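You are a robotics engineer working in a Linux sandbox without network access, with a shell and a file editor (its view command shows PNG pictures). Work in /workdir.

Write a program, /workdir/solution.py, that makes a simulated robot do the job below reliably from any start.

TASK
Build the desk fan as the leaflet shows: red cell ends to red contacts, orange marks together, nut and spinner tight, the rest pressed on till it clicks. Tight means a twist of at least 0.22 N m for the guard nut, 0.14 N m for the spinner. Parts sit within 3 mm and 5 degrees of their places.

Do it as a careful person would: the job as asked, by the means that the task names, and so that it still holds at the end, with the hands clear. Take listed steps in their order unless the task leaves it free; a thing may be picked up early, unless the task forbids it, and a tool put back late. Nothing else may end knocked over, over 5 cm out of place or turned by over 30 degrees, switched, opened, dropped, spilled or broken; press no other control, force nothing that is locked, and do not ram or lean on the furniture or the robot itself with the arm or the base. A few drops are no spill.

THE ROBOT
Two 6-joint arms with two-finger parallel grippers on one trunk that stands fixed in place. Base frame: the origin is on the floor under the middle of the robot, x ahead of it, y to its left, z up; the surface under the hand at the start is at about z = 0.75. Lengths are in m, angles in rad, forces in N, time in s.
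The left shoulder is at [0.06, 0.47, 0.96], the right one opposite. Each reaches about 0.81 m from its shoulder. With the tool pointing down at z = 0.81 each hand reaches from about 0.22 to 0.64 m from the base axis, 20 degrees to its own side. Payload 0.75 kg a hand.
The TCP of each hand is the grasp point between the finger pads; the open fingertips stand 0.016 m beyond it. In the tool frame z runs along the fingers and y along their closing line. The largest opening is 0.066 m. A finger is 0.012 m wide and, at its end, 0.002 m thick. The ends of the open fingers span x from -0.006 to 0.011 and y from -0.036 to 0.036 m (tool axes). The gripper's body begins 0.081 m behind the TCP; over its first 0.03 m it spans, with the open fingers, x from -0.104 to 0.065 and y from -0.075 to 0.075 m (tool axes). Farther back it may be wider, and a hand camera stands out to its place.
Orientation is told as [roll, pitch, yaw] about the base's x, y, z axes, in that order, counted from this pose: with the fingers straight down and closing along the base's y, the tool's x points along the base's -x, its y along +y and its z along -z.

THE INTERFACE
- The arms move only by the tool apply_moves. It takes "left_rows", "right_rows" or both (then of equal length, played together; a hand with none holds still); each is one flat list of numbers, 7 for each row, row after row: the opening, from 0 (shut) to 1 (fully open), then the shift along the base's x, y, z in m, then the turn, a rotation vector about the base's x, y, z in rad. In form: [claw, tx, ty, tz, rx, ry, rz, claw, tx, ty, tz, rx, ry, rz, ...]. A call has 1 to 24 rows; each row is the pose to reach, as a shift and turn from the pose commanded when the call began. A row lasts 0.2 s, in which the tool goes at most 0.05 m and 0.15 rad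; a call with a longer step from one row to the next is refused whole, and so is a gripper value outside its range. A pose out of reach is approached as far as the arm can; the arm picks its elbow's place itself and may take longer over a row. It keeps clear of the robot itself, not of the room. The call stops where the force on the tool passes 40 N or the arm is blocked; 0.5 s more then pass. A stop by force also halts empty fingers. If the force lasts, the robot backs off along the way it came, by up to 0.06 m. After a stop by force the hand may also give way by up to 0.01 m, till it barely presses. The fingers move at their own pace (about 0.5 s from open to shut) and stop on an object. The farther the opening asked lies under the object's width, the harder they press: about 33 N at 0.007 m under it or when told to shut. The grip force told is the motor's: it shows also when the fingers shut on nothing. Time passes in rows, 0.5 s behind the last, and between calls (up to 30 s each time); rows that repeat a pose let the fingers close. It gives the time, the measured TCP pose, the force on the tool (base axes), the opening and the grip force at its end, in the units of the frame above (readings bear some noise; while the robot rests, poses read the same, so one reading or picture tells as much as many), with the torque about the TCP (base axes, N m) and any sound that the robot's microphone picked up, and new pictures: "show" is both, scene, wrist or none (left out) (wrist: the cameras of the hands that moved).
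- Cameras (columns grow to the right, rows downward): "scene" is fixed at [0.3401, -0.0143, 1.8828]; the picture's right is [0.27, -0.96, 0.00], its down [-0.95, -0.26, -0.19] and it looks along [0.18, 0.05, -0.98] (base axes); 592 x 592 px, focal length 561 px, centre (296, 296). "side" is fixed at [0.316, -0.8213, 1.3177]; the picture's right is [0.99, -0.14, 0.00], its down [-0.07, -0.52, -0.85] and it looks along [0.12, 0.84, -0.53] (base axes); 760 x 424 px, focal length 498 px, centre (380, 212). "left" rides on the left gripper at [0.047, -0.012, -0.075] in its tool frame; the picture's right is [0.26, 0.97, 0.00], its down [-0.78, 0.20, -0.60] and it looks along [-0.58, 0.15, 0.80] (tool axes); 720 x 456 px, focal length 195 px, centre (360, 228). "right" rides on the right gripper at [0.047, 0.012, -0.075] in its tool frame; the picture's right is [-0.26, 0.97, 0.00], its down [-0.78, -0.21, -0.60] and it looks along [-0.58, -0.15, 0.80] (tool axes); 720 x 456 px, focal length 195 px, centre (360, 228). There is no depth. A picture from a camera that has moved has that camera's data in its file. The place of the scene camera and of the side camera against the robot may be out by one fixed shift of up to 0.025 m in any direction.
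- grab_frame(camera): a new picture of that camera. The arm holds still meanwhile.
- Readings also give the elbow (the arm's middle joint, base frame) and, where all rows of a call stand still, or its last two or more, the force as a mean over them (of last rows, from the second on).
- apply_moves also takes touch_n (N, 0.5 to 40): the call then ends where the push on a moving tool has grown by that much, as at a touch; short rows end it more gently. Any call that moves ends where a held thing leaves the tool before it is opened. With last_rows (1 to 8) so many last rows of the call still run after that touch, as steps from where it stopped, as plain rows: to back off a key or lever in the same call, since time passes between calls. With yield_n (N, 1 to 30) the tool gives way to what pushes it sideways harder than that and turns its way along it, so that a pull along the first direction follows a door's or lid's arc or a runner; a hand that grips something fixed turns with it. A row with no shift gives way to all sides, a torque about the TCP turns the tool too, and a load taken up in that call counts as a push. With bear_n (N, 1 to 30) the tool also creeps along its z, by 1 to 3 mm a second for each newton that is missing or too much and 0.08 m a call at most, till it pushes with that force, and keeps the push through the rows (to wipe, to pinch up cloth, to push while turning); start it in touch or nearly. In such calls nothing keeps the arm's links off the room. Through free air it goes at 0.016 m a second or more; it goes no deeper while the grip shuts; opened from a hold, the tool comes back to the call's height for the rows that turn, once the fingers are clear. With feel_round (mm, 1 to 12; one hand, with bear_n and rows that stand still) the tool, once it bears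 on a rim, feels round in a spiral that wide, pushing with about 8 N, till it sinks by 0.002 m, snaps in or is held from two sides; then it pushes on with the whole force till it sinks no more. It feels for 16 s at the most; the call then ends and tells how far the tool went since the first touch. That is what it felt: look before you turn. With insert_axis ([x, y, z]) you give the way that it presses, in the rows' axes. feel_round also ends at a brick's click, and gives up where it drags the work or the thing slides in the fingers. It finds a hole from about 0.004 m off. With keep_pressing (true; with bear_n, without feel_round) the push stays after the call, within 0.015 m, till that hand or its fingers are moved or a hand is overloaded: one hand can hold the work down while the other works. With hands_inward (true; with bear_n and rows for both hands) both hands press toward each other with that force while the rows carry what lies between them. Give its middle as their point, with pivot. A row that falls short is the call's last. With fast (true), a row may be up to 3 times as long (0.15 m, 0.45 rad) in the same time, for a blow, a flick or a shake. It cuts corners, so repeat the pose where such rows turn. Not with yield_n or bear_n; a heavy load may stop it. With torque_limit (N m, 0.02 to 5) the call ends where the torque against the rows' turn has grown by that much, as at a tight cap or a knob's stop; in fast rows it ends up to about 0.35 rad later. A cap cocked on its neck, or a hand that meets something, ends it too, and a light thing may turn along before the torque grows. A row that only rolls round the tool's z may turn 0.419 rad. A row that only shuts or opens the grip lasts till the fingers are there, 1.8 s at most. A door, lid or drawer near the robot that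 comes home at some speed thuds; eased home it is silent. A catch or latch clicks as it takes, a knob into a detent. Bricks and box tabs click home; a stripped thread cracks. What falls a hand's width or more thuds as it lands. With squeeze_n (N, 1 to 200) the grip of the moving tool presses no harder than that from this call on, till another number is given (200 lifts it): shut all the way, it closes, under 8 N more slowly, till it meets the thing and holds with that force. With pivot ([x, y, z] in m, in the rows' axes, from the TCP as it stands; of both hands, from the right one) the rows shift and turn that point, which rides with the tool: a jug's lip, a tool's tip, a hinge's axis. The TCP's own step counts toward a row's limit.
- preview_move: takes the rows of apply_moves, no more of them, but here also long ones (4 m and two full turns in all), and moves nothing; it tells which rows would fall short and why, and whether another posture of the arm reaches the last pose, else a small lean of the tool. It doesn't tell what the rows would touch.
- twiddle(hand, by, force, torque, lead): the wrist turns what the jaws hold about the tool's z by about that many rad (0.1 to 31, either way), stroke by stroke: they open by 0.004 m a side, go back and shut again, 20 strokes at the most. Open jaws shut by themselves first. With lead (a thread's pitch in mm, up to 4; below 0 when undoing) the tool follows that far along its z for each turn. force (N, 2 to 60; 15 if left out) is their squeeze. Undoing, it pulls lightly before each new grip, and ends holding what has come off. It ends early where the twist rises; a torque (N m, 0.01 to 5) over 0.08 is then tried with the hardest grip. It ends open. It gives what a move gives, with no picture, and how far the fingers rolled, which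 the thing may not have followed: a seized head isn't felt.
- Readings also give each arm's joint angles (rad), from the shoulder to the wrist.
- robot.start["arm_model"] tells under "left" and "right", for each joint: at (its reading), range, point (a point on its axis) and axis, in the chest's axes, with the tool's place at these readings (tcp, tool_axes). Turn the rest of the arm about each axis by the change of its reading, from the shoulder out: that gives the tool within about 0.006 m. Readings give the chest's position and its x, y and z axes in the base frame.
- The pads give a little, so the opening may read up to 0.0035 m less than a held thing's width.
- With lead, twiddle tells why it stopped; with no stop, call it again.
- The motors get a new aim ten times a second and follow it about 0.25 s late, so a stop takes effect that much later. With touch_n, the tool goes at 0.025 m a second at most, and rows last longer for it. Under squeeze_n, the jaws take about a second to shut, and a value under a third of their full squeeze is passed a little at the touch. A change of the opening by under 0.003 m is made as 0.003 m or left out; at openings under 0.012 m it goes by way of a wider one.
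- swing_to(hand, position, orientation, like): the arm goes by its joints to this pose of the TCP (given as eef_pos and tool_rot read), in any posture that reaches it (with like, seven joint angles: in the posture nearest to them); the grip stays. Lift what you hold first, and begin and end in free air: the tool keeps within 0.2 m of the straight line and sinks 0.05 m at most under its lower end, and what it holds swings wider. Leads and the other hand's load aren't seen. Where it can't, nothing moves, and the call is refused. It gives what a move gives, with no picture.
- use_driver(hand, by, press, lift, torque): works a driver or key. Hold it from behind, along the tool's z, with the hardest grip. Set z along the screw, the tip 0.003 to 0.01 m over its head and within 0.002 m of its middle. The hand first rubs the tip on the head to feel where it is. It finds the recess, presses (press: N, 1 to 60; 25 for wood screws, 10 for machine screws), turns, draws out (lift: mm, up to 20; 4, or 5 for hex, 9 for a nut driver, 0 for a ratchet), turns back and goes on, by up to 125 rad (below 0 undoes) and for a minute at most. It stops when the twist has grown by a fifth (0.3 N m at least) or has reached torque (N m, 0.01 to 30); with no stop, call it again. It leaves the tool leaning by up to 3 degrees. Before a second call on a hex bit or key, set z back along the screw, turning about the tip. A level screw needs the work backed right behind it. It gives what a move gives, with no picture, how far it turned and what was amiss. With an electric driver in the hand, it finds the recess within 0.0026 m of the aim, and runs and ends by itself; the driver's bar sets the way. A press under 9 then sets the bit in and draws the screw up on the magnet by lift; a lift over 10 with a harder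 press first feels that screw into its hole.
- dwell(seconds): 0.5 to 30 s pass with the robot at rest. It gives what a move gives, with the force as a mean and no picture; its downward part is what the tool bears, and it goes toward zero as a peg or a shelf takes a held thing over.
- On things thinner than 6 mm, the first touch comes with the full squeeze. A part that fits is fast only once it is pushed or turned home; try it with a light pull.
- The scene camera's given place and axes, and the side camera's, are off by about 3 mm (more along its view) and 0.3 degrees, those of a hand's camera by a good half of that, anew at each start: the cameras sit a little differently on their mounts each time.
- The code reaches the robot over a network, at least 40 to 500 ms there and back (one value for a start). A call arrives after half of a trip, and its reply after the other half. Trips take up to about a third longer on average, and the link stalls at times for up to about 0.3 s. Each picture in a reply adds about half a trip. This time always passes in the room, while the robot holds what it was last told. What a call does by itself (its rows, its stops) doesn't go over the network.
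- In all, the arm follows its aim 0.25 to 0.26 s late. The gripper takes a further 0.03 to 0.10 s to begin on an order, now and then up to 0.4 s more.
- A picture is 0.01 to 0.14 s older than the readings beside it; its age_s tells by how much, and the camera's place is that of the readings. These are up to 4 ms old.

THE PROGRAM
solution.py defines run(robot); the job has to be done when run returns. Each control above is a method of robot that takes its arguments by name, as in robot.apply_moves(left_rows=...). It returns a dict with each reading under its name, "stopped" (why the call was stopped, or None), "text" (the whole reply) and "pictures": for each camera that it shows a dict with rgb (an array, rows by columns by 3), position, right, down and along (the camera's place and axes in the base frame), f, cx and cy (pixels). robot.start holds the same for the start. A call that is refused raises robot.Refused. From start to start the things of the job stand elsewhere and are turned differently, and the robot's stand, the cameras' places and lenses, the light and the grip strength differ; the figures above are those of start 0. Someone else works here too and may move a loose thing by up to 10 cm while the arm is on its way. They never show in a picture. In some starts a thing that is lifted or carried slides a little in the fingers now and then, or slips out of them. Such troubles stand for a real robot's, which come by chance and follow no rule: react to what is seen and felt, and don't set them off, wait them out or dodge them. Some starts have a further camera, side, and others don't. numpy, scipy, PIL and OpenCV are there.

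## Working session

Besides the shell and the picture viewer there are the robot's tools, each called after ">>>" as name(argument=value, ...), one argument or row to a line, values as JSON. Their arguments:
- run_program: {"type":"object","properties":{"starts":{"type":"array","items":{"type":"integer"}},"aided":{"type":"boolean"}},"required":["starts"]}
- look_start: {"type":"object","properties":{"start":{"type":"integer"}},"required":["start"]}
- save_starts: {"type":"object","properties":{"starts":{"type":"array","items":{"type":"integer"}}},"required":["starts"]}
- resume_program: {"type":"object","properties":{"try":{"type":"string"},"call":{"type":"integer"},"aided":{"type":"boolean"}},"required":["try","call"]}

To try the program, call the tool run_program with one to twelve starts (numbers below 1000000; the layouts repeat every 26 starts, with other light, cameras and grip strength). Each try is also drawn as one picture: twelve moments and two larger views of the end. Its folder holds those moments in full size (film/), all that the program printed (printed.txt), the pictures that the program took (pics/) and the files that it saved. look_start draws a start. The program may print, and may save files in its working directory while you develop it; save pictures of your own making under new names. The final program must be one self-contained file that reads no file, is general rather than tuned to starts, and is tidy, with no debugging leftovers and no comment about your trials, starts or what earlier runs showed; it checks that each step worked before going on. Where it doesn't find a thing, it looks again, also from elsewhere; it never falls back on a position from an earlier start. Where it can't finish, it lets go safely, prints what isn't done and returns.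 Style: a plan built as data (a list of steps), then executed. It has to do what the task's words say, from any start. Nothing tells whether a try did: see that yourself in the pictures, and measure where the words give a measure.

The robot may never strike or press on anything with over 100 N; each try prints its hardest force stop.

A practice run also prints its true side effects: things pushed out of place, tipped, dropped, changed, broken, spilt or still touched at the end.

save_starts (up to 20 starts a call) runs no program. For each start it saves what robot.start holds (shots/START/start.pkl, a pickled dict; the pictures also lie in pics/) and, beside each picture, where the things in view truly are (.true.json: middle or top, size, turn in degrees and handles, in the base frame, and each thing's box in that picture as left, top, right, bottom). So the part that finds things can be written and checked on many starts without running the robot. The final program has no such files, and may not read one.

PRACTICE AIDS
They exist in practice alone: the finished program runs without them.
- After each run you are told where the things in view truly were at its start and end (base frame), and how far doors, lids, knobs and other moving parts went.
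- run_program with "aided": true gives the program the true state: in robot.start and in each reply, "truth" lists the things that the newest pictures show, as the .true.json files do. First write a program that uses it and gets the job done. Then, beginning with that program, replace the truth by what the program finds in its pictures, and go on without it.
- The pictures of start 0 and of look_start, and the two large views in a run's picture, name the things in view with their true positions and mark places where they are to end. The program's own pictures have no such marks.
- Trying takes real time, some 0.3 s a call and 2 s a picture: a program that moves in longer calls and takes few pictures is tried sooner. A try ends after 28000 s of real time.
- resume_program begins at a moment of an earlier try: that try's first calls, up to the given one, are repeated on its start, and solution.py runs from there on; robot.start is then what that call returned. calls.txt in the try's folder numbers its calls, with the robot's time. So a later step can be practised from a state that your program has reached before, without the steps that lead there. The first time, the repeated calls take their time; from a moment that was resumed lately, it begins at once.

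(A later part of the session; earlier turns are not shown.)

```bash
cd /workdir && dev/R 051_start175 149 168; cat src/e_arm.py
```

```text
 # tool moved [-0.1 0.2 0. -0. 0. -0. ]
 # refit lid 0.77 239 [0. 0. -0. 0. 0.1 -0. ] vs truth [-1.4 -9.2 -0. ]
 # refit base 0.87 77 [-0.5 0.2 -0. 0. -0. -0.5] vs truth [-0.7 -9.7 0.1]
 @ 149 hover err [-0.6 0.5 -0.1] [(0,41.0)]
 # look 149 base:87 lid:77 column:71 deep:72 cap:69
150 l=(8,[0,41.9,44.7,17.1,-1.5,-1.4,-0.5]) -> p=[304.2,-12.7,824.4] F=[10.4,-21.7,-5.7] Mz=0.1 w=40.2 g=32.4 
 # tool moved [0. 0.3 0. -0.1 -0. -0.1]
 # refit lid 0.77 239 [-0. 0. -0. -0. -0.1 -0. ] vs truth [-0.7 -9.3 0.1]
 @ 151 refit base None 33 [0. 0. 0. 0. 0. 0.] vs truth [-0.7 -9.7 0.1]
 @ 151 hover err [0. 0.4 -0. ] [(0,41.0)]
 # look 151 base:38 lid:77 deep:75 cap:79
152 swing_to -> p=[304.1,-18.4,825] F=[-6.4,14.9,1.5] Mz=0.04 w=40.2 g=32.9 
153 swing_to -> p=[303.9,-16.6,816.1] F=[0.7,-1.9,3.8] Mz=-0.02 w=40.2 g=32.8 
154 swing_to -> p=[303.3,-14.5,808] F=[1.7,-3.2,4.1] Mz=-0.04 w=40.2 g=32.9 
155 swing_to -> p=[304.4,-18.1,825.6] F=[1.1,-0.1,-7] Mz=0.02 w=40.2 g=32.4 
156 swing_to -> p=[304,-16.3,816.6] F=[-0.9,0.4,3.1] Mz=-0.01 w=39.9 g=31.9 
157 swing_to -> p=[303.9,-13.4,807.8] F=[1.3,-2.5,3.5] Mz=-0.02 w=39.6 g=31.4 
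 # settled [0.6 0.2 0.4 -0.1 -0. -0.1]
158 swing_to -> p=[303.3,-14.4,801.8] F=[0.4,-0.6,9.3] Mz=-0.04 w=39.6 g=31.0 
159 swing_to -> p=[303.4,-14.7,801.6] F=[0.8,-1.3,15.4] Mz=-0.04 w=39.6 g=31.2 
 # tool moved [0.2 0.2 -0.1 -0. -0. 0. ]
 # refit lid 0.68 238 [0.4 0.5 -3. 0.2 -0.3 0.9] vs truth [-1. -9.4 0.1]
 @ 160 laid [1. 1. 0.9]
 # look 160 base:44 lid:68 deep:68 cap:70
161 l=(6,[0,-4.6,7.2,-11,2,0.8,-0.2]) -> p=[303.3,-14.2,800.6] F=[0.2,0.5,18.5] Mz=-0.01 w=39.6 g=31.1 {'heard': 'snap'}
162 l=(6,[0,-1.3,2.5,-6.6,0.6,0.3,0]) -> p=[303.4,-14.2,800.5] F=[-0.4,0.6,24.8] Mz=-0.01 w=39.6 g=31.9 
163 l=(3,[0,7,-14,36,-3.9,-1.9,0.1]) -> p=[303.3,-13.8,800.8] F=[-4,8.1,-3] Mz=-0.05 w=39.6 g=31.5 
164 l=(1,[56,0,0,0,0,0,0]) -> p=[302.9,-14.1,800.8] F=[2.9,-4.6,0.5] Mz=-0.01 w=55.8 g=0.1 
165 l=(3,[56,-0.4,-1.8,47.1,-0.8,-0.2,-0.5]) -> p=[302.4,-13.9,837.1] F=[0.4,-0.5,-6.9] Mz=-0.01 w=55.8 g=0.0 
166 l=(1,[66,0,0,0,0,0,0]) -> p=[302.4,-14,837.8] F=[2.6,-5.1,-6.6] Mz=-0.03 w=65.7 g=0.0 
 # tool moved [-0. 0.1 0.3 -0.1 -0.1 -0.1]
 # refit lid 0.88 243 [-0. -0. 0. 0. -0. -0.] vs truth [-0.8 -9.5 -0.1]
 @ 167 inspect lid [0.1 -0.2 0.6] err [-0. 0. -0.2] ['snap']
 # look 167 base:55 lid:88 deep:71 cap:79
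168 dwell seconds=0.5 -> 
 @ 168 == speed wheel
# ---------------------------------------------------------------- the arms

LINKS = (0.0, 0.3059, 0.3, 0.0, 0.0, 0.2)
AXES = np.eye(3)[[2, 1, 1, 2, 1, 2]]
ROLL = np.eye(6)[5] * DEG
JOINTS_FROM = np.array([-2.9, -1.5, 0.25, -1.2, 0.2, -2.8])
JOINTS_TO = np.array([2.9, 1.39, 2.7, 1.2, 2.12, 2.8])


def chain(angles):
    """The frames at the end of each link, counted from the shoulder."""
    frames = [np.eye(4)]
    for axis, angle, link in zip(AXES, angles, LINKS):
        step = pose(turn=axis * angle)
        step[:3, 3] = step[:3, 2] * link
        frames.append(frames[-1] @ step)
    return frames


def joint_angles(tools):
    """The angles that give these poses of the tool, counted from the shoulder, or come nearest to them."""
    upper, fore = LINKS[1:3]
    x, y, z, place = np.moveaxis(tools[..., :3, :], -1, 0)
    wrist = place - LINKS[5] * z
    waist = heading(wrist)
    elbow = np.arccos(np.clip((length(wrist) ** 2 - upper ** 2 - fore ** 2) / (2 * upper * fore), -1, 1))
    lift = (np.arctan2(length(wrist[..., :2]), wrist[..., 2])
            - np.arctan2(fore * np.sin(elbow), upper + fore * np.cos(elbow)))
    aside = np.stack([-np.sin(waist), np.cos(waist), 0 * waist], -1)
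    along = np.cross(aside, UP) * np.sin(lift + elbow)[..., None] + UP * np.cos(lift + elbow)[..., None]
    twist = np.arctan2((z * aside).sum(-1), (z * np.cross(aside, along)).sum(-1))
    bend = np.arccos(np.clip((z * along).sum(-1), -1, 1))
    roll = np.arctan2((y * along).sum(-1), -(x * along).sum(-1))
    return np.stack([waist, lift, elbow, twist, bend, roll], -1)


def levers_of(angles):
    """How far the elbow, the wrist and the tool stand out from the joint before each."""
    return np.take(LINKS, [1, 2, 5]) * np.sin(np.cumsum(angles[[1, 2, 4]]))


def sag_of(angles):
    """How far each joint hangs beyond its command under the arm's weight."""
    upper, fore, hand = levers_of(angles)
    return np.array([0, 2.6 * (upper + fore) + 0.5 * hand - 0.15, 0.42 + 0.6 * hand, 0, 1.6 * hand, 0]) * DEG


def play_of(angles):
    """How far each joint's command has to lead to overcome its friction."""
    return np.array([0.14, 0.28 + 1.17 * levers_of(angles)[:2].sum(), 0.42, 0.2, 0.28, 0.15]) * DEG


def give_of(angles):
    """How far each joint's command has to lead for the tool to press straight down with 1 N."""
    upper, fore, hand = levers_of(angles)
    return np.array([0, 0.3 * (upper + fore + hand), 0.27 * (fore + hand), 0, 1.5 * hand, 0]) * DEG


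class Joints(Body):
    """The links of an arm. Its six unknown numbers are the errors of the joints' readings."""

    def __init__(self, belief, parent):
        super().__init__(belief, parent, pose(), np.array([0.7, 0.7, 0.7, 2, 2, 2]) * DEG)
        self.angles, self.errors = np.zeros(6), np.zeros(6)

    def nudge(self, change):
        self.errors = self.errors + change
        self.local = chain(self.angles + self.errors)[-1]

    def own_jacobian(self):
        frames = self.parent.pose() @ np.array(chain(self.angles + self.errors)[:-1])
        axes = np.einsum("nij,nj->ni", frames[:, :3, :3], AXES)
        return np.c_[np.cross(frames[:, :3, 3], axes), axes].T


class Arm:
    """One arm. Poses given to it and taken from it are true poses in the room, as far as they are known."""

    SLACK = spread(0.4, 0.15)

    def __init__(self, robot, belief, hand):
        self.robot, self.hand = robot, hand
        self.side = 1 if hand == "left" else -1
        self.senses = np.where(AXES[:, 2], -self.side, 1)
        self.shoulder = np.add(robot.start["arm_model"][hand]["point"][1], robot.start["chest position"])
        self.stand = Body(belief, None, pose(self.shoulder), spread(8, 0.4))
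        self.joints = Joints(belief, self.stand)
        self.tool = Body(belief, self.joints, pose(), self.SLACK)
        self.opening = FULL_OPENING
        self.load, self.load_width = None, 0.0
        self.sounds = []
        self.note(robot.start)
        self.mount = inverse(self.tool.pose()) @ View.told_pose(robot.start["pictures"][hand])
        self.camera = Body(belief, self.tool, self.mount, spread(2.2, 0.2))
        self.last_look = self.tool.pose()
        self.command = self.joints.angles - sag_of(self.joints.angles)
        self.trim = np.zeros(6)

    def note(self, reply):
        self.reply = reply
        self.sounds += re.findall("snap|click|pop|crack", str(reply.get("heard")))
        self.width = reply[self.hand + "_gripper_width"]
        turn = Rotation.from_euler("xyz", reply[self.hand + "_tool_rot"]).as_matrix()
        self.note_pose(pose(reply[self.hand + "_eef_pos"], turn) @ about_y(np.pi))

    def moved_by(self, reply, command):
        """Takes note of a move's outcome. Tells whether it ran to its end."""
        self.note(reply)
        self.command = self.joints.angles if reply["stopped"] else command
        if self.load and (self.width < self.load_width - 4 * MM or "left the tool" in str(reply["stopped"])):
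            self.load_width = 0.0
            raise Trouble(f"the {self.load.name} slipped in the {self.hand} hand")
        return not reply["stopped"]

    def note_pose(self, told):
        self.joints.angles = joint_angles(pose(-self.shoulder) @ told)
        self.joints.nudge(0)

    def angles_for(self, goal):
        """What the joints read when the tool is truly at the goal."""
        return joint_angles(inverse(self.stand.pose()) @ goal @ inverse(self.tool.local)) - self.joints.errors

    def strain(self, goals):
        """How awkward these poses are for the arm; infinite where it can't work."""
        angles = self.angles_for(raised(goals, 20 * MM))
        _, _, elbow, twist, bend, roll = np.moveaxis(abs(angles), -1, 0)
        strain = (5 * ramp(elbow, 1, 0.2) ** 2 + twist ** 2 + 1.5 * ramp(bend, 0.6, 0.2) ** 2 + 0.1 * roll ** 2
                  + 2 * ramp(roll, 2, 3) + 1.5 * np.arccos(np.clip(-goals[..., 2, 2], -1, 1)))
        over_table = (goals[..., 2, :3] @ HAND_CORNERS.T).min(-1) + goals[..., 2, 3] - TABLE
        fits = ((angles > JOINTS_FROM) & (angles < JOINTS_TO)).all(-1) & (over_table > 5 * MM)
        return np.where(fits, strain + 2 * ramp(over_table, 9 * MM, 5 * MM), np.inf)

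    def rest_command(self, angles):
        """The command under which the joints rest at these angles."""
        return angles - sag_of(angles) + self.trim

    def swing(self, command):
        """Gives the command as an absolute pose, which is more exact than rows are."""
        frame = pose(self.shoulder) @ chain(command)[-1] @ about_y(np.pi)
        reply = self.robot.swing_to(hand=self.hand, position=frame[:3, 3].tolist(),
                                    orientation=Rotation.from_matrix(frame[:3, :3]).as_euler("xyz").tolist(),
                                    like=np.insert(command * self.senses, 2, 0).tolist())
        return self.moved_by(reply, command)

    def swing_joints(self, angles):
        return self.swing(self.rest_command(angles) + np.sign(angles - self.joints.angles) * play_of(angles))

    def send(self, commands, **options):
        """Plays one row for each set of joint commands, with the present opening."""
        for first in range(0, len(commands), 24):
            start, batch = chain(self.command)[-1], commands[first:first + 24]
            rows = [(self.opening / FULL_OPENING, *difference(start, chain(command)[-1])) for command in batch]
            reply = self.robot.apply_moves(**{self.hand + "_rows": np.ravel(rows).round(7).tolist()}, **options)
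            if not self.moved_by(reply, batch[-1]):
                return False
        return True

    def steer(self, waypoints, **options):
        """Moves through these joint angles, with each joint's command leading by its play."""
        angles, commands = self.joints.angles, [self.command]
        lead = self.command - self.rest_command(angles)
        for wanted in waypoints:
            play = play_of(wanted)
            lead = np.clip(np.clip(lead, -play, play) + 5 * (wanted - angles), -play, play)
            angles, start, end = wanted, commands[-1], self.rest_command(wanted) + lead
            step = difference(chain(start)[-1], chain(end)[-1])
            bending = abs(end[2] - start[2]) / (0.11 * max(min(end[2], start[2]), 0.15))
            count = 1 + int(max(length(step[:3]) / 0.045, length(step[3:]) / 0.14, bending))
            commands += list(np.linspace(start, end, count + 1)[1:])
        return self.send(commands[1:], **options)

    def follow(self, goals, **options):
        return self.steer([self.angles_for(goal) for goal in goals], **options)

    def settle(self, goal, within=2.5 * MM):
        """Comes down on the goal with every joint sliding the way that it will go on, so that no play is left."""
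        wanted = self.angles_for(goal)
        onward = self.angles_for(raised(goal, -5 * MM)) - wanted
        way = np.where(onward < 0, -1, 1)
        stride = way * np.maximum(abs(onward), np.array([0.2, 0.7, 0.6, 0.4, 0.5, 0.3]) * DEG)
        lead = way * play_of(wanted)
        for _ in range(3):
            self.swing_joints(wanted - 2 * stride)
            self.swing(self.rest_command(wanted - stride) + lead)
            self.trim = np.clip(self.trim + 0.8 * (wanted - stride - self.joints.angles), -DEG, DEG)
            self.swing(self.rest_command(wanted) + lead)
            if length(self.tool.place()[:2] - goal[:2, 3]) < within:
                break

    def sink_to(self, height):
        """Goes on straight down till the tool is at this height, or rests on something."""
        for _ in range(2):
            depth = self.tool.place()[2] - height
            if depth > 1.2 * MM:
                self.swing(joint_angles(raised(chain(self.command)[-1], -depth)))

    def feel_down(self, height):
        """Goes on down with a light push only, twisting to and fro if held up. Tells whether it got to this height."""
        self.swing(joint_angles(raised(chain(self.command)[-1], height - self.tool.place()[2])))
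        if self.tool.place()[2] > height + MM:
            pushing = self.command + 2 * give_of(self.command)
            self.send([pushing + roll * ROLL for roll in (0, 8, 16, 8, 0, -8, -16, -8, 0, 0)])
        return self.tool.place()[2] < height + MM

    def bear(self, force):
        """Presses straight down with the force where the tool stands, keeping the wrist's twist."""
        angles = self.joints.angles
        self.swing(np.r_[(self.rest_command(angles) + (force + 3) * give_of(angles))[:5], self.command[5]])

    def points_down(self):
        return angle_between(self.tool.pose()[:3, 2], -UP) < 12 * DEG

    def push(self):
        return self.reply[self.hand + "_force"][2]

    def clicked(self):
        return self.sounds[-1:] in (["snap"], ["click"])

    def press(self, goal, force):
        """Aims at the goal and beyond it, so as to press straight down with the force."""
        wanted = self.angles_for(goal)
        end = self.rest_command(wanted) + (force + 3) * give_of(wanted)
        return self.send([*np.linspace(self.command, end, 6)[1:], end])

    def relax(self):
        """Takes all push off the tool where it stands."""
        return self.send(np.linspace(self.command, self.rest_command(self.joints.angles), 4)[1:])

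    def set_opening(self, opening, **options):
        self.opening = min(opening, FULL_OPENING)
        return self.send([self.command], **options)

    def view(self):
        """A picture of the hand's camera, with the gripper left out."""
        picture = self.robot.grab_frame(camera=self.hand)["pictures"][self.hand]
        self.note_pose(View.told_pose(picture) @ inverse(self.mount))
        view = View(picture, self.camera)
        step = difference(self.last_look, self.tool.pose())
        kept = 0.95 * np.exp(-length(step[:3]) / 0.15 - length(step[3:]))
        self.tool.nudge((kept - 1) * difference(pose(), self.tool.local))
        self.tool.scale_doubt(kept)
        self.last_look = self.tool.pose()
        self.tool.loosen(self.last_look, self.SLACK * np.sqrt(1 - kept ** 2))
        fingers = [(piece + [0, self.width / 2, 0]) * [1, side, 1] for side in (-1, 1) for piece in FINGER_PIECES]
        view.open *= view.outside(moved(self.last_look, piece) for piece in [RAIL, *fingers])
        return view

    def clouds(self):
        """Clouds of points whose hulls hold the upper arm, the forearm and the hand."""
        joints = [moved(self.stand.pose(), frame[:3, 3]) for frame in chain(self.joints.angles)[1:4]]
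        ball = 55 * MM * np.vstack([circle(1, 0, 8), UP, -UP])
        return [*(np.vstack([start + ball, end + ball]) for start, end in zip(joints, joints[1:])),
                moved(self.tool.pose(), gripper_cloud(self.width))]


class Fingers:
    """The open fingers of an arm, in the guise of a part: their edges tell how its camera sits."""

    def __init__(self, arm):
        edges = [(FINGER_EDGES + [0, arm.width / 2, 0]) * [1, side, 1] for side in (-1, 1)]
        self.shape = Shape([(0, -200), (1, -200), (0, -201)], rings=[], grip=None, lines=np.vstack(edges) / MM)
        self.pose, self.jacobian = arm.tool.pose, arm.tool.jacobian
```

```bash
cd /workdir && cat dev/M; dev/M 051_start175 f149 f151 f160 f167
```

```text
#!/usr/bin/env python
# M run n1 n2 ... : mosaic of look overlays (centre crop; 'f' prefix = full)
import sys,glob,cv2; sys.path.insert(0,'/workdir/dev'); from v import mosaic
d=sorted(glob.glob('/workdir/runs/'+sys.argv[1].replace('-','')+('' if '_' in sys.argv[1] else '*')))[-1]; ims=[]
ns=sys.argv[2:] or [f[-8:-4] for f in sorted(glob.glob(d+'/v*.jpg'))][-6:]
for n in ns:
    im=cv2.imread(f"{d}/v{int(n.lstrip('f')):04d}.jpg")[...,::-1]
    ims.append(im[270:830,370:1070] if n[0]!='f' and im.shape[1]==1440 else cv2.resize(im,None,fx=700/im.shape[1],fy=700/im.shape[1],interpolation=cv2.INTER_AREA) if len(ns)>1 else im)
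mosaic(ims,2 if len(ims) in(2,4) else min(3,len(ims)),labels=ns)
```

View /tmp/a.png

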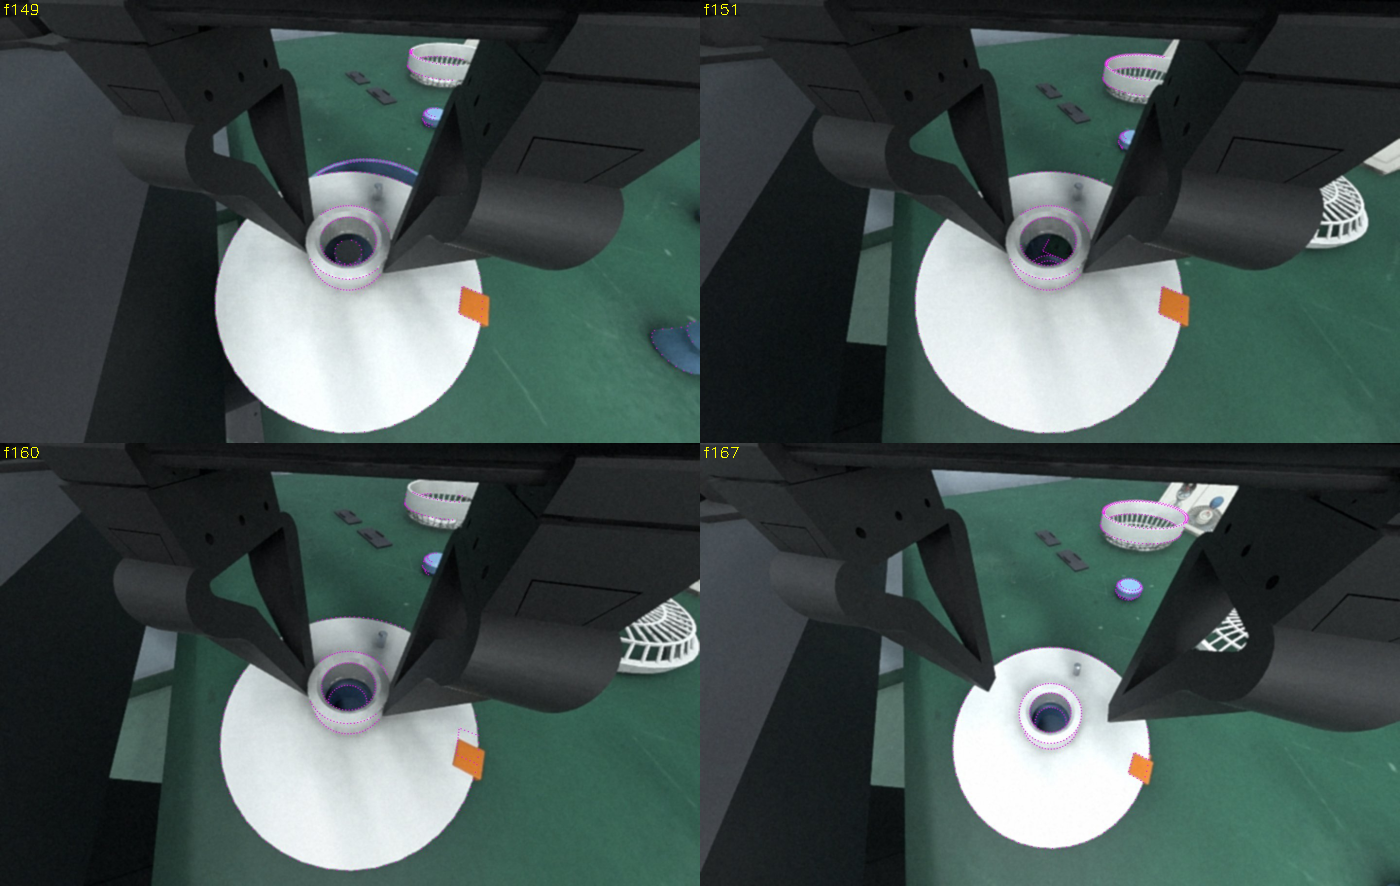

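```bash
cd /workdir && cat src/f_find.py; for r in 045 046 047 051; do for d in runs/${r}_*; do awk '/== lid/{f=1} /== speed/{f=0} f&&/@ [0-9]+ laid/{printf "%s ", $0}' $d/log.txt | sed 's/  @ [0-9]* laid//g; s/  */ /g'; done; echo; done
```

```text
# ---------------------------------------------------------------- finding parts in a picture

LIKE_ENOUGH = 0.6
GRID = 3 * MM
MAP = np.stack(np.meshgrid(np.arange(0.12, 0.92, GRID), np.arange(-0.72, 0.72, GRID), indexing="ij"), -1)


def from_above(view, image, z):
    """What an image shows of the level z, laid out as MAP."""
    return view.sample(image * view.open, view.project(np.insert(MAP, 2, z, axis=-1)))


def blobs(view, shape, perched, count=7):
    """Pixels with a patch of the shape's colour and size, on the table or on other parts, the likeliest first."""
    level = TABLE + max(shape.middle, 8 * MM) + 30 * MM * perched
    chart = from_above(view, view.paint(shape.paint) * (1 if perched else view.unexplained), level)
    ground = from_above(view, 1 - view.unexplained if perched else view.paint("green"), level)
    size = (shape.radius + min(shape.extent, 2 * shape.radius)) / 2 / GRID
    inner, outer = (cv2.GaussianBlur(chart, (0, 0), share * size) for share in (0.6, 0.95))
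    response = (inner - outer) * cv2.GaussianBlur(ground, (0, 0), 1.5 * size)
    peaks = (response >= cv2.dilate(response, np.ones((9, 9)))) & (response > 0.008)
    return view.project(np.insert(MAP[peaks][np.argsort(-response[peaks])[:count]], 2, level, axis=1))


def halo(pixels, margin):
    """Pixels all round the given ones, at this margin."""
    hull = cv2.convexHull(np.float32(pixels[:, None] + circle(margin, 0, 8)[:, :2]).reshape(-1, 2))[:, 0]
    hull = np.vstack([hull, hull[:1]])
    way = np.r_[0, np.cumsum(length(np.diff(hull, axis=0)))]
    return np.stack([np.interp(np.linspace(0, way[-1], 40), way, values) for values in hull.T], -1)


@dataclass
class Guess:
    """A pose that a part may have, and how much the picture looks like it: about 0 to 1, less its handicap."""
    shape: Shape
    frame: np.ndarray
    score: float = 0.0
    handicap: float = 0.0

    def pose(self):
        return self.frame

    def middle(self):
        return moved(self.frame, self.shape.middle * UP)

    def turned(self, angle):
        turn = pose(self.middle(), angle * UP) @ pose(-self.middle())
        return Guess(self.shape, turn @ self.frame, 0.0, self.handicap)

    def improved(self, view, others, reach=0.0, steps=1):
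        """The best guess among this one's shifts on a level grid."""
        shape, eye = self.shape, view.eye()
        shifts = np.stack(np.meshgrid(*[np.linspace(-reach, reach, steps)] * 2), -1).reshape(-1, 2)

        def shifted(points):
            return view.project(points) + np.einsum("nij,sj->sni", view.flow(points)[:, :, :2], shifts)

        def mean(values, pixels):
            shown = view.sample(view.open, pixels)
            return (values * shown).sum(1) / np.maximum(shown.sum(1), 0.5 * shown.shape[1])

        def painted(name, pixels):
            return mean(view.sample(view.paint(name), pixels), pixels)

        outline, filling = Outline(view, self, others), moved(self.frame, shape.filling)
        filling = filling[~hidden_by(others, filling, eye)]
        if min(len(outline.points), len(filling)) < 10:
            return Guess(shape, self.frame)
        edges, inside = shifted(moved(self.frame, outline.points)), shifted(filling)
        around = halo(view.project(moved(self.frame, shape.cloud)), 2.5) + (inside - view.project(filling))[:, :1]
        fits = view.edginess(edges, outline.project()[1], 0.7)
        fit, inner = mean(fits, edges), length(outline.points[:, :2]) < 0.75 * shape.radius
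        if self.frame[2, 2] < -0.5 and inner.any():
            fit += 0.5 * (fits[:, inner].mean(1) - 0.35)
        colour = painted(shape.paint, inside)
        spill = mean(view.sample(view.paint("any"), around) * view.sample(view.unexplained, around), around)
        marks = [painted(name, shifted(moved(self.frame, [np.multiply(point, MM)]))) for *point, name in shape.marks]
        score = (0.65 * fit + 0.15 * (colour + painted("any", inside)) + 0.2 * np.mean(marks or [colour], 0)
                 - 0.4 * spill)
        return Guess(shape, pose((*shifts[score.argmax()], 0)) @ self.frame, score.max() - self.handicap, self.handicap)


def attitudes(shape, fallen):
    """The ways, as (tilt, direction), in which a part may lie on the table."""
    ways = [] if shape is CELL else [(0, direction) for direction in range(0, shape.period, 6)]
    if shape is CELL or fallen and shape.small:
        ways += [(90, direction) for direction in range(0, 360, 10)]
    if fallen and shape in (WHEEL, SPINNER, CAP):
        ways += [(180, direction) for direction in range(0, shape.period, 12)]
    return np.array(ways) * DEG


def best_of(guesses, count=1):
    return sorted(guesses, key=lambda guess: -guess.score)[:count]


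def landings(view, pixel, shape, way, carriers):
    """Guesses that the shape lies this way on the pixel's ray: on the carriers or, if none are given, on the table."""
    level = Guess(shape, shape.resting(0, 0, *way)).middle()[2]
    guess = Guess(shape, shape.resting(*view.on_level(pixel, level)[:2], *way))
    if not carriers:
        return [guess]
    ray = (view.eye() - guess.middle()) / (view.eye()[2] - level)
    heights = np.arange(0, min(0.22, view.eye()[2] - level - 0.05), 2 * MM)
    points = moved(guess.frame, shape.filling) + np.outer(heights, ray)[:, None]
    touching = heights == 0
    for other in carriers:
        if length(np.cross(other.place() - view.eye(), ray)) < (other.shape.extent + shape.extent) * length(ray):
            touching |= other.shape.gap(moved(inverse(other.pose()), points)).min(1) < 2 * MM
    return [Guess(shape, pose(height * ray) @ guess.frame, handicap=0.15)
            for height in heights[touching][-1] - np.array([0, 5, 10]) * MM if height > 0]


def sightings(view, shape, others, fallen, perched=False):
    """The best guess for each patch of the picture that might be the part."""
    def tried(pixel, ways, reach):
        for way in ways:
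            for guess in landings(view, pixel, shape, way, others if perched else []):
                yield guess.improved(view, others, reach * MM, reach + 1)

    found, ways = [], attitudes(shape, fallen)
    for pixel in blobs(view, shape, perched):
        if not shape.small or fallen and shape.extent > 30 * MM:
            rough = best_of(tried(pixel, ways[::1 if shape.small else max(1, len(ways) // 6)], 24))
            if not rough or rough[0].score < 0.35:
                continue
            pixel = view.project(rough[0].middle())
        found += best_of(guess.turned(angle * DEG).improved(view, others, 2 * MM, 9)
                         for guess in best_of(tried(pixel, ways, 8), 4) for angle in (0, -3, 3))
    if fallen and shape.small and not perched:
        found += sightings(view.without(others), shape, others, fallen, perched=True)
    return best_of(found, len(found))


def share_out(view, candidates):
    """Gives each part one of its guesses, so that no two take the same patch and the scores add up best."""
    patches, best = [], {}
    for row, guesses in enumerate(candidates.values()):
        for guess in (guess for guess in guesses if guess.score > LIKE_ENOUGH):
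            place = view.on_level(view.project(guess.middle()), TABLE)
            patches.append(place)
            column = np.argmax(length(np.array(patches) - place) < max(guess.shape.radius, 22 * MM))
            best.setdefault((row, column), guess)
    scores = np.zeros((len(candidates), len(patches)))
    for pair, guess in best.items():
        scores[pair] = guess.score - 0.4
    pairs = zip(*linear_sum_assignment(scores, maximize=True))
    return [(list(candidates)[pair[0]], best[pair]) for pair in pairs if pair in best]
 [1.1 1. 0.2]  [0.6 0.8 0.6]  [0.7 1. 0.3]  [0.5 1.3 0.3]  [2.8 1.6 0.5]  [0.4 0.8 0.1]  [0.4 1.2 0.1]  [0.5 1.3 0.1]  [0.5 1.3 0.4]  [0.4 1. 0.3] 


 [0.5 1. 0.5]  [1. 1. 0.9]  [0.4 0.6 0.1]  [1. 1.2 0.3]  [0.4 0.9 0.3]  [4.5 1.9 0.9]  [0.3 0.8 0.2]  [0.5 1. 0.4]  [1. 1.1 0.5]  [0.3 1.1 0.3]  [0.4 0.9 0.2] 
```

```bash
cd /workdir && cat src/c_view.py src/d_belief.py
```

```text
# ---------------------------------------------------------------- pictures

class View:
    """One picture, and the camera (a Body) that took it."""

    def __init__(self, picture, camera):
        self.camera = camera
        self.focal = picture["f"]
        self.centre = np.array([picture["cx"], picture["cy"]]) - 0.5
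        self.image = cv2.GaussianBlur(np.asarray(picture["rgb"], np.float32), (0, 0), 0.6)
        self.open = np.zeros(self.image.shape[:2], np.float32)
        self.open[4:-4, 4:-4] = 1
        self.unexplained = np.ones_like(self.open)
        self.fields, self.paints = {}, {}

    @staticmethod
    def told_pose(picture):
        """Where the robot says that the camera is."""
        left, _, right = np.linalg.svd(np.array([picture["right"], picture["down"], picture["along"]]).T)
        return pose(picture["position"], left @ right)

    def eye(self):
        return self.camera.pose()[:3, 3]

    def project(self, points):
        local = moved(inverse(self.camera.pose()), points)
        return local[..., :2] / np.maximum(local[..., 2:], 2 * MM) * self.focal + self.centre

    def on_level(self, pixels, z):
        """The points at height z that the pixels show."""
        frame = self.camera.pose()
        rays = np.insert((pixels - self.centre) / self.focal, 2, 1, axis=-1) @ frame[:3, :3].T
        return frame[:3, 3] + rays * (z - frame[2, 3]) / rays[..., 2:]

    def flow(self, points):
        """How the points' pixels move with a twist of the points: n x 2 x 6."""
        frame = self.camera.pose()
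        local = moved(inverse(frame), points)
        depth = np.maximum(local[:, 2], 2 * MM)[:, None, None]
        shift = self.focal / depth * (frame[:3, :2].T - local[:, :2, None] / depth * frame[:3, 2])
        return np.concatenate([shift, np.cross(points[:, None], shift)], axis=2)

    def outside(self, clouds):
        """A mask of the pixels that keep clear of the convex hull of each cloud of points."""
        mask = np.ones_like(self.open)
        for points in clouds:
            points = points[moved(inverse(self.camera.pose()), points)[:, 2] > -30 * MM]
            if len(points) > 2:
                hull = cv2.convexHull(np.round(self.project(points)).astype(np.int32))
                cv2.fillConvexPoly(mask, hull, 0)
                cv2.polylines(mask, [hull], True, 0, 7)
        return mask

    def explain(self, parts):
        self.unexplained = self.outside(part.cloud() for part in parts)

    @staticmethod
    def sample(image, pixels):
        grid = np.asarray(pixels, np.float32).reshape(len(pixels), -1, 2)
        values = cv2.remap(image, grid, None, cv2.INTER_LINEAR, borderMode=cv2.BORDER_REPLICATE)
        return values.reshape(np.shape(pixels)[:-1] + image.shape[2:])

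    def shows(self, pixels):
        return self.sample(self.open, pixels) > 0.9

    def paint(self, name):
        """How far each pixel has the named colour, from 0 to 1."""
        if not self.paints:
            light = self.image[..., 1] + 4
            red, blue = (np.log((self.image[..., channel] + 4) / light) for channel in (0, 2))
            self.paints = {
                "green": ramp(red + blue, -0.14, -0.26) * ramp(red - blue, 0.1, 0) * ramp(blue, 0.04, -0.03),
                "blue": ramp(blue, -0.02, 0.07) * ramp(blue - red, 0.1, 0.22) * ramp(light, 45, 75),
                "pale": ramp(np.hypot(red, blue), 0.24, 0.14) * ramp(light, 85, 120),
                "lime": ramp(red - blue, 0.08, 0.2) * ramp(red, 0.1, 0.02) * ramp(light, 80, 120),
                "orange": ramp(red - blue, 0.13, 0.24) * ramp(red, -0.04, 0),
                "red": ramp(red, 0.06, 0.35)}
            self.paints["any"] = np.minimum(sum(self.paints[colour] for colour in ("blue", "pale", "lime", "red")), 1)
        return self.paints[name]

    def field(self, blur):
        """The picture's edges as vectors at twice their angle, of about equal length for all clear edges."""
        if not self.fields:
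            across, down = (cv2.Sobel(self.image, cv2.CV_32F, *order) / 8 for order in ((1, 0), (0, 1)))
            xx, yy, xy = (across ** 2).sum(2), (down ** 2).sum(2), (across * down).sum(2)
            self.fields[0] = np.dstack([xx - yy, 2 * xy]) * (self.open / (xx + yy + 60))[..., None]
        if blur not in self.fields:
            self.fields[blur] = cv2.GaussianBlur(self.fields[0], (0, 0), blur)
        return self.fields[blur]

    def without(self, parts):
        """A copy of the view in which the edges of these parts are rubbed out."""
        other, field = copy.copy(self), self.field(0).copy()
        for outline in outlines_of(self, parts, parts):
            for x, y in np.round(outline.project()[0]).astype(int).tolist():
                cv2.circle(field, (x, y), 2, (0, 0), -1)
        other.fields = {0: field}
        return other

    def edginess(self, pixels, normals, blur):
        """How well edges with these normals fit the picture at these pixels, each from -1 to 1."""
        values = self.sample(self.field(blur), pixels)
        x, y = normals[..., 0], normals[..., 1]
        return values[..., 0] * np.float32(x * x - y * y) + values[..., 1] * np.float32(2 * x * y)

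    def nearest_edges(self, pixels, normals, reach):
        """For each pixel, the way along its normal to the likeliest edge, and that edge's weight."""
        steps = np.arange(-reach - 1, reach + 1.01, 0.5)
        line = pixels[:, None] + normals[:, None] * steps[:, None]
        beside = (normals[:, ::-1] * [1, -1])[:, None]
        colours = sum(self.sample(self.image, line + k * beside) for k in (-1, 0, 1)) / 3
        slope = length(colours[:, 2:] - colours[:, :-2])
        before, at, after, steps = slope[:, :-2], slope[:, 1:-1], slope[:, 2:], steps[2:-2]
        merit = (at > before) * (at >= after) * at / (at + 15) * np.exp(-(steps / reach) ** 2)
        best = np.arange(len(pixels)), merit.argmax(1)
        before, at, after = before[best], at[best], after[best]
        way = steps[best[1]] + 0.25 * np.clip((before - after) / (before - 2 * at + after - 1e-6), -1, 1)
        return way, (merit[best] > 0) * at ** 2 / (at ** 2 + 64) / (1 + (way / (0.4 * reach)) ** 2)


class Outline:
    """The edges of one part that a view should show."""

    def __init__(self, view, part, others):
        self.view, self.part = view, part
        frame, eye = part.pose(), view.eye()
        pitch = 2.5 * length(eye - frame[:3, 3]) / view.focal
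        points, directions = part.shape.edges(moved(inverse(frame), eye), pitch)
        placed = moved(frame, points)
        seen = (abs(view.project(placed) - view.centre) < view.centre + 10).all(1)
        seen[seen] = ~hidden_by(others, placed[seen], eye)
        self.points, self.directions = points[seen], directions[seen]

    def project(self):
        """The edge points' pixels, normals and flow."""
        frame = self.part.pose()
        points = moved(frame, self.points)
        flow = self.view.flow(points)
        along = np.einsum("nij,nj->ni", flow[:, :, :3], self.directions @ frame[:3, :3].T)
        return self.view.project(points), along[:, ::-1] * [1, -1] / (length(along)[:, None] + 1e-12), flow

    def agreement(self):
        """How well the picture bears out each edge point that it shows, about 0 to 1."""
        if not len(self.points):
            return np.zeros(0)
        pixels, normals, _ = self.project()
        return self.view.edginess(pixels, normals, 0)[self.view.shows(pixels)]

    def match(self, reach):
        """Normal equations for the twist that takes the part onto the picture's edges."""
        pixels, normals, flow = self.project()
        way, weight = self.view.nearest_edges(pixels, normals, reach)
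        weight = weight * self.view.shows(pixels)
        rows = np.einsum("ni,nij->nj", normals, flow)
        matrix, vector = rows.T * weight @ rows, rows.T * weight @ way
        doubt = adjoint(self.part.pose()) * spread(0.2, 0.2 * MM / self.part.shape.extent / DEG)
        damping = np.eye(6) + matrix @ doubt @ doubt.T
        return np.linalg.solve(damping, matrix), np.linalg.solve(damping, vector)


def outlines_of(view, parts, among):
    return [Outline(view, part, [other for other in among if other is not part]) for part in parts]


def agreement(outlines):
    """The mean agreement of these outlines, and on how many points it rests."""
    values = np.concatenate([outline.agreement() for outline in outlines])
    return values.sum() / max(len(values), 20), len(values)


def hidden_by(parts, points, eye):
    """Which of the points lie behind one of the parts."""
    hidden = np.zeros(len(points), bool)
    rays = (points - eye) / length(points - eye)[:, None]
    for part in parts:
        frame = part.pose()
        near = ~hidden & (length(np.cross(rays, frame[:3, 3] - eye)) < part.shape.extent)
        if near.any():
            back = inverse(frame)
            hidden[near] = part.shape.hides(moved(back, points[near]), moved(back, eye))
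    return hidden
# ---------------------------------------------------------------- what is believed about the room

class Belief:
    """A Kalman filter over the poses of a tree of bodies, six numbers for each."""

    def __init__(self):
        self.bodies = []
        self.covariance = np.zeros((0, 0))
        self.random = np.random.default_rng(0)

    def add(self, body, doubt):
        self.bodies.append(body)
        self.covariance = np.pad(self.covariance, (0, 6))
        self.covariance[-6:, -6:] = np.diag(doubt ** 2)
        return slice(len(self.covariance) - 6, len(self.covariance))

    def nudge(self, change):
        for body in self.bodies:
            body.nudge(change[body.slot])

    def saved(self):
        return self.covariance.copy(), [dict(vars(body)) for body in self.bodies]

    def restore(self, saved):
        self.covariance = saved[0].copy()
        for body, values in zip(self.bodies, saved[1]):
            vars(body).update(values)

    def search(self, outlines):
        """The likely change of state that lays the outlines best on the picture, found by random trial."""
        view = outlines[0].view
        pixels, normals, flows = zip(*(outline.project() for outline in outlines))
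        values, vectors = np.linalg.eigh(self.covariance)
        root = vectors * np.sqrt(np.maximum(values, 0))
        camera = view.camera.jacobian()
        flow = np.vstack([f @ ((o.part.jacobian() - camera) @ root) for o, f in zip(outlines, flows)])
        some = self.random.permutation(len(flow))[:500]
        pixels, normals, flow = np.vstack(pixels)[some], np.vstack(normals)[some], flow[some].reshape(-1, len(root))
        axes = np.linalg.eigh(flow.T @ flow)[1][:, -6:]
        flow = np.float32(flow @ axes)
        sizes = np.sqrt(2 * (flow ** 2).mean(0)) + 1e-6
        if sizes.max() < 0.7:
            return np.zeros(len(root))
        trials = 1.3 * self.random.normal(size=(4000 if sizes.max() > 4 else 1000, 6))
        for blur in [b for b in (5, 3.5, 2.5) if b < sizes.max()] + [1.8, 1.3, 1, 1]:
            fit = view.edginess(np.float32(pixels) + (np.float32(trials) @ flow.T).reshape(len(trials), -1, 2),
                                normals, blur).mean(1)
            best = trials[np.argsort((trials ** 2).sum(1) * 0.002 / blur - fit)[:40]]
            trials = np.repeat(best, 20, 0)
            trials[1:] += self.random.normal(size=trials[1:].shape) * np.minimum(0.5 * blur / sizes, 0.5)
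        return root @ axes @ best[0]

    def absorb(self, outlines, search=True, least=0.25):
        """Corrects the state by the picture. Outlines that agree less than `least` have no say."""
        outlines = [outline for outline in outlines if len(outline.points) >= 12]
        if not outlines:
            return
        change = self.search(outlines) if search else np.zeros(len(self.covariance))
        self.nudge(change)
        size = len(change)
        for reach in (3, 2.5, 2, 1.5, 1.5):
            if reach == 2:
                outlines = [outline for outline in outlines if agreement([outline])[0] > least]
            matrix, vector = np.zeros((size, size)), np.zeros(size)
            for outline in outlines:
                jacobian = outline.part.jacobian() - outline.view.camera.jacobian()
                own_matrix, own_vector = outline.match(reach)
                matrix += jacobian.T @ own_matrix @ jacobian
                vector += jacobian.T @ own_vector
            covariance = np.linalg.solve(np.eye(size) + self.covariance @ matrix, self.covariance)
            step = covariance @ (vector + matrix @ change) - change
            self.nudge(step)
            change += step
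        self.covariance = (covariance + covariance.T) / 2


class Body:
    """A frame whose pose in its parent (None: the room) is only known so well."""

    def __init__(self, belief, parent, local, doubt):
        self.belief, self.parent, self.local = belief, parent, local
        self.slot = belief.add(self, doubt)

    def pose(self):
        return self.parent.pose() @ self.local if self.parent else self.local

    def place(self):
        return self.pose()[:3, 3]

    def nudge(self, change):
        self.local = self.local @ pose(change[:3], change[3:])

    def own_jacobian(self):
        return adjoint(self.pose())

    def jacobian(self):
        """The body's twist in the room for each number of the state."""
        result = self.parent.jacobian() if self.parent else np.zeros((6, len(self.belief.covariance)))
        result[:, self.slot] = self.own_jacobian()
        return result

    def loosen(self, frame, doubt):
        """Allows for an unseen motion with these standard deviations in the axes of `frame`."""
        root = adjoint(inverse(self.pose()) @ frame) * doubt
        self.belief.covariance[self.slot, self.slot] += root @ root.T

    def scale_doubt(self, factor):
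        self.belief.covariance[self.slot] *= factor
        self.belief.covariance[:, self.slot] *= factor

    def put(self, parent, local):
        """Sets the body exactly here, whatever was believed before."""
        self.parent, self.local = parent, local
        self.scale_doubt(0)

    def attach(self, parent):
        """Makes the body ride with another from where it is now."""
        frame = self.pose()
        mapping = np.eye(len(self.belief.covariance))
        mapping[self.slot] = adjoint(inverse(frame)) @ (self.jacobian() - (parent.jacobian() if parent else 0))
        self.belief.covariance = mapping @ self.belief.covariance @ mapping.T
        self.parent, self.local = parent, inverse(parent.pose()) @ frame if parent else frame


class Part(Body):
    """A part of the fan. Its parent is the hand that holds it, the part that it sits on, or None."""

    def __init__(self, belief, name, shape):
        super().__init__(belief, None, pose(), spread(0, 0))
        self.name, self.shape = name, shape
        self.grip = shape.grip
        self.known = self.strayed = False

    def middle(self):
        return moved(self.pose(), self.shape.middle * UP)

    def cloud(self):
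        return moved(self.pose(), self.shape.cloud)

    def tilt(self):
        return angle_between(self.pose()[:3, 2], UP)

    def stands(self):
        return self.tilt() < 3 * DEG and self.place()[2] < TABLE + 3 * MM

    def rides_on(self, other):
        return self is other or isinstance(self.parent, Part) and self.parent.rides_on(other)

    def lose(self):
        self.put(None, self.pose())
        self.known, self.strayed = False, True

    def loosen(self, frame, doubt):
        super().loosen(frame, doubt)
        if self.shape.period == 1:
            spin = self.slot.stop - 1
            self.belief.covariance[spin] = self.belief.covariance[:, spin] = 0
```

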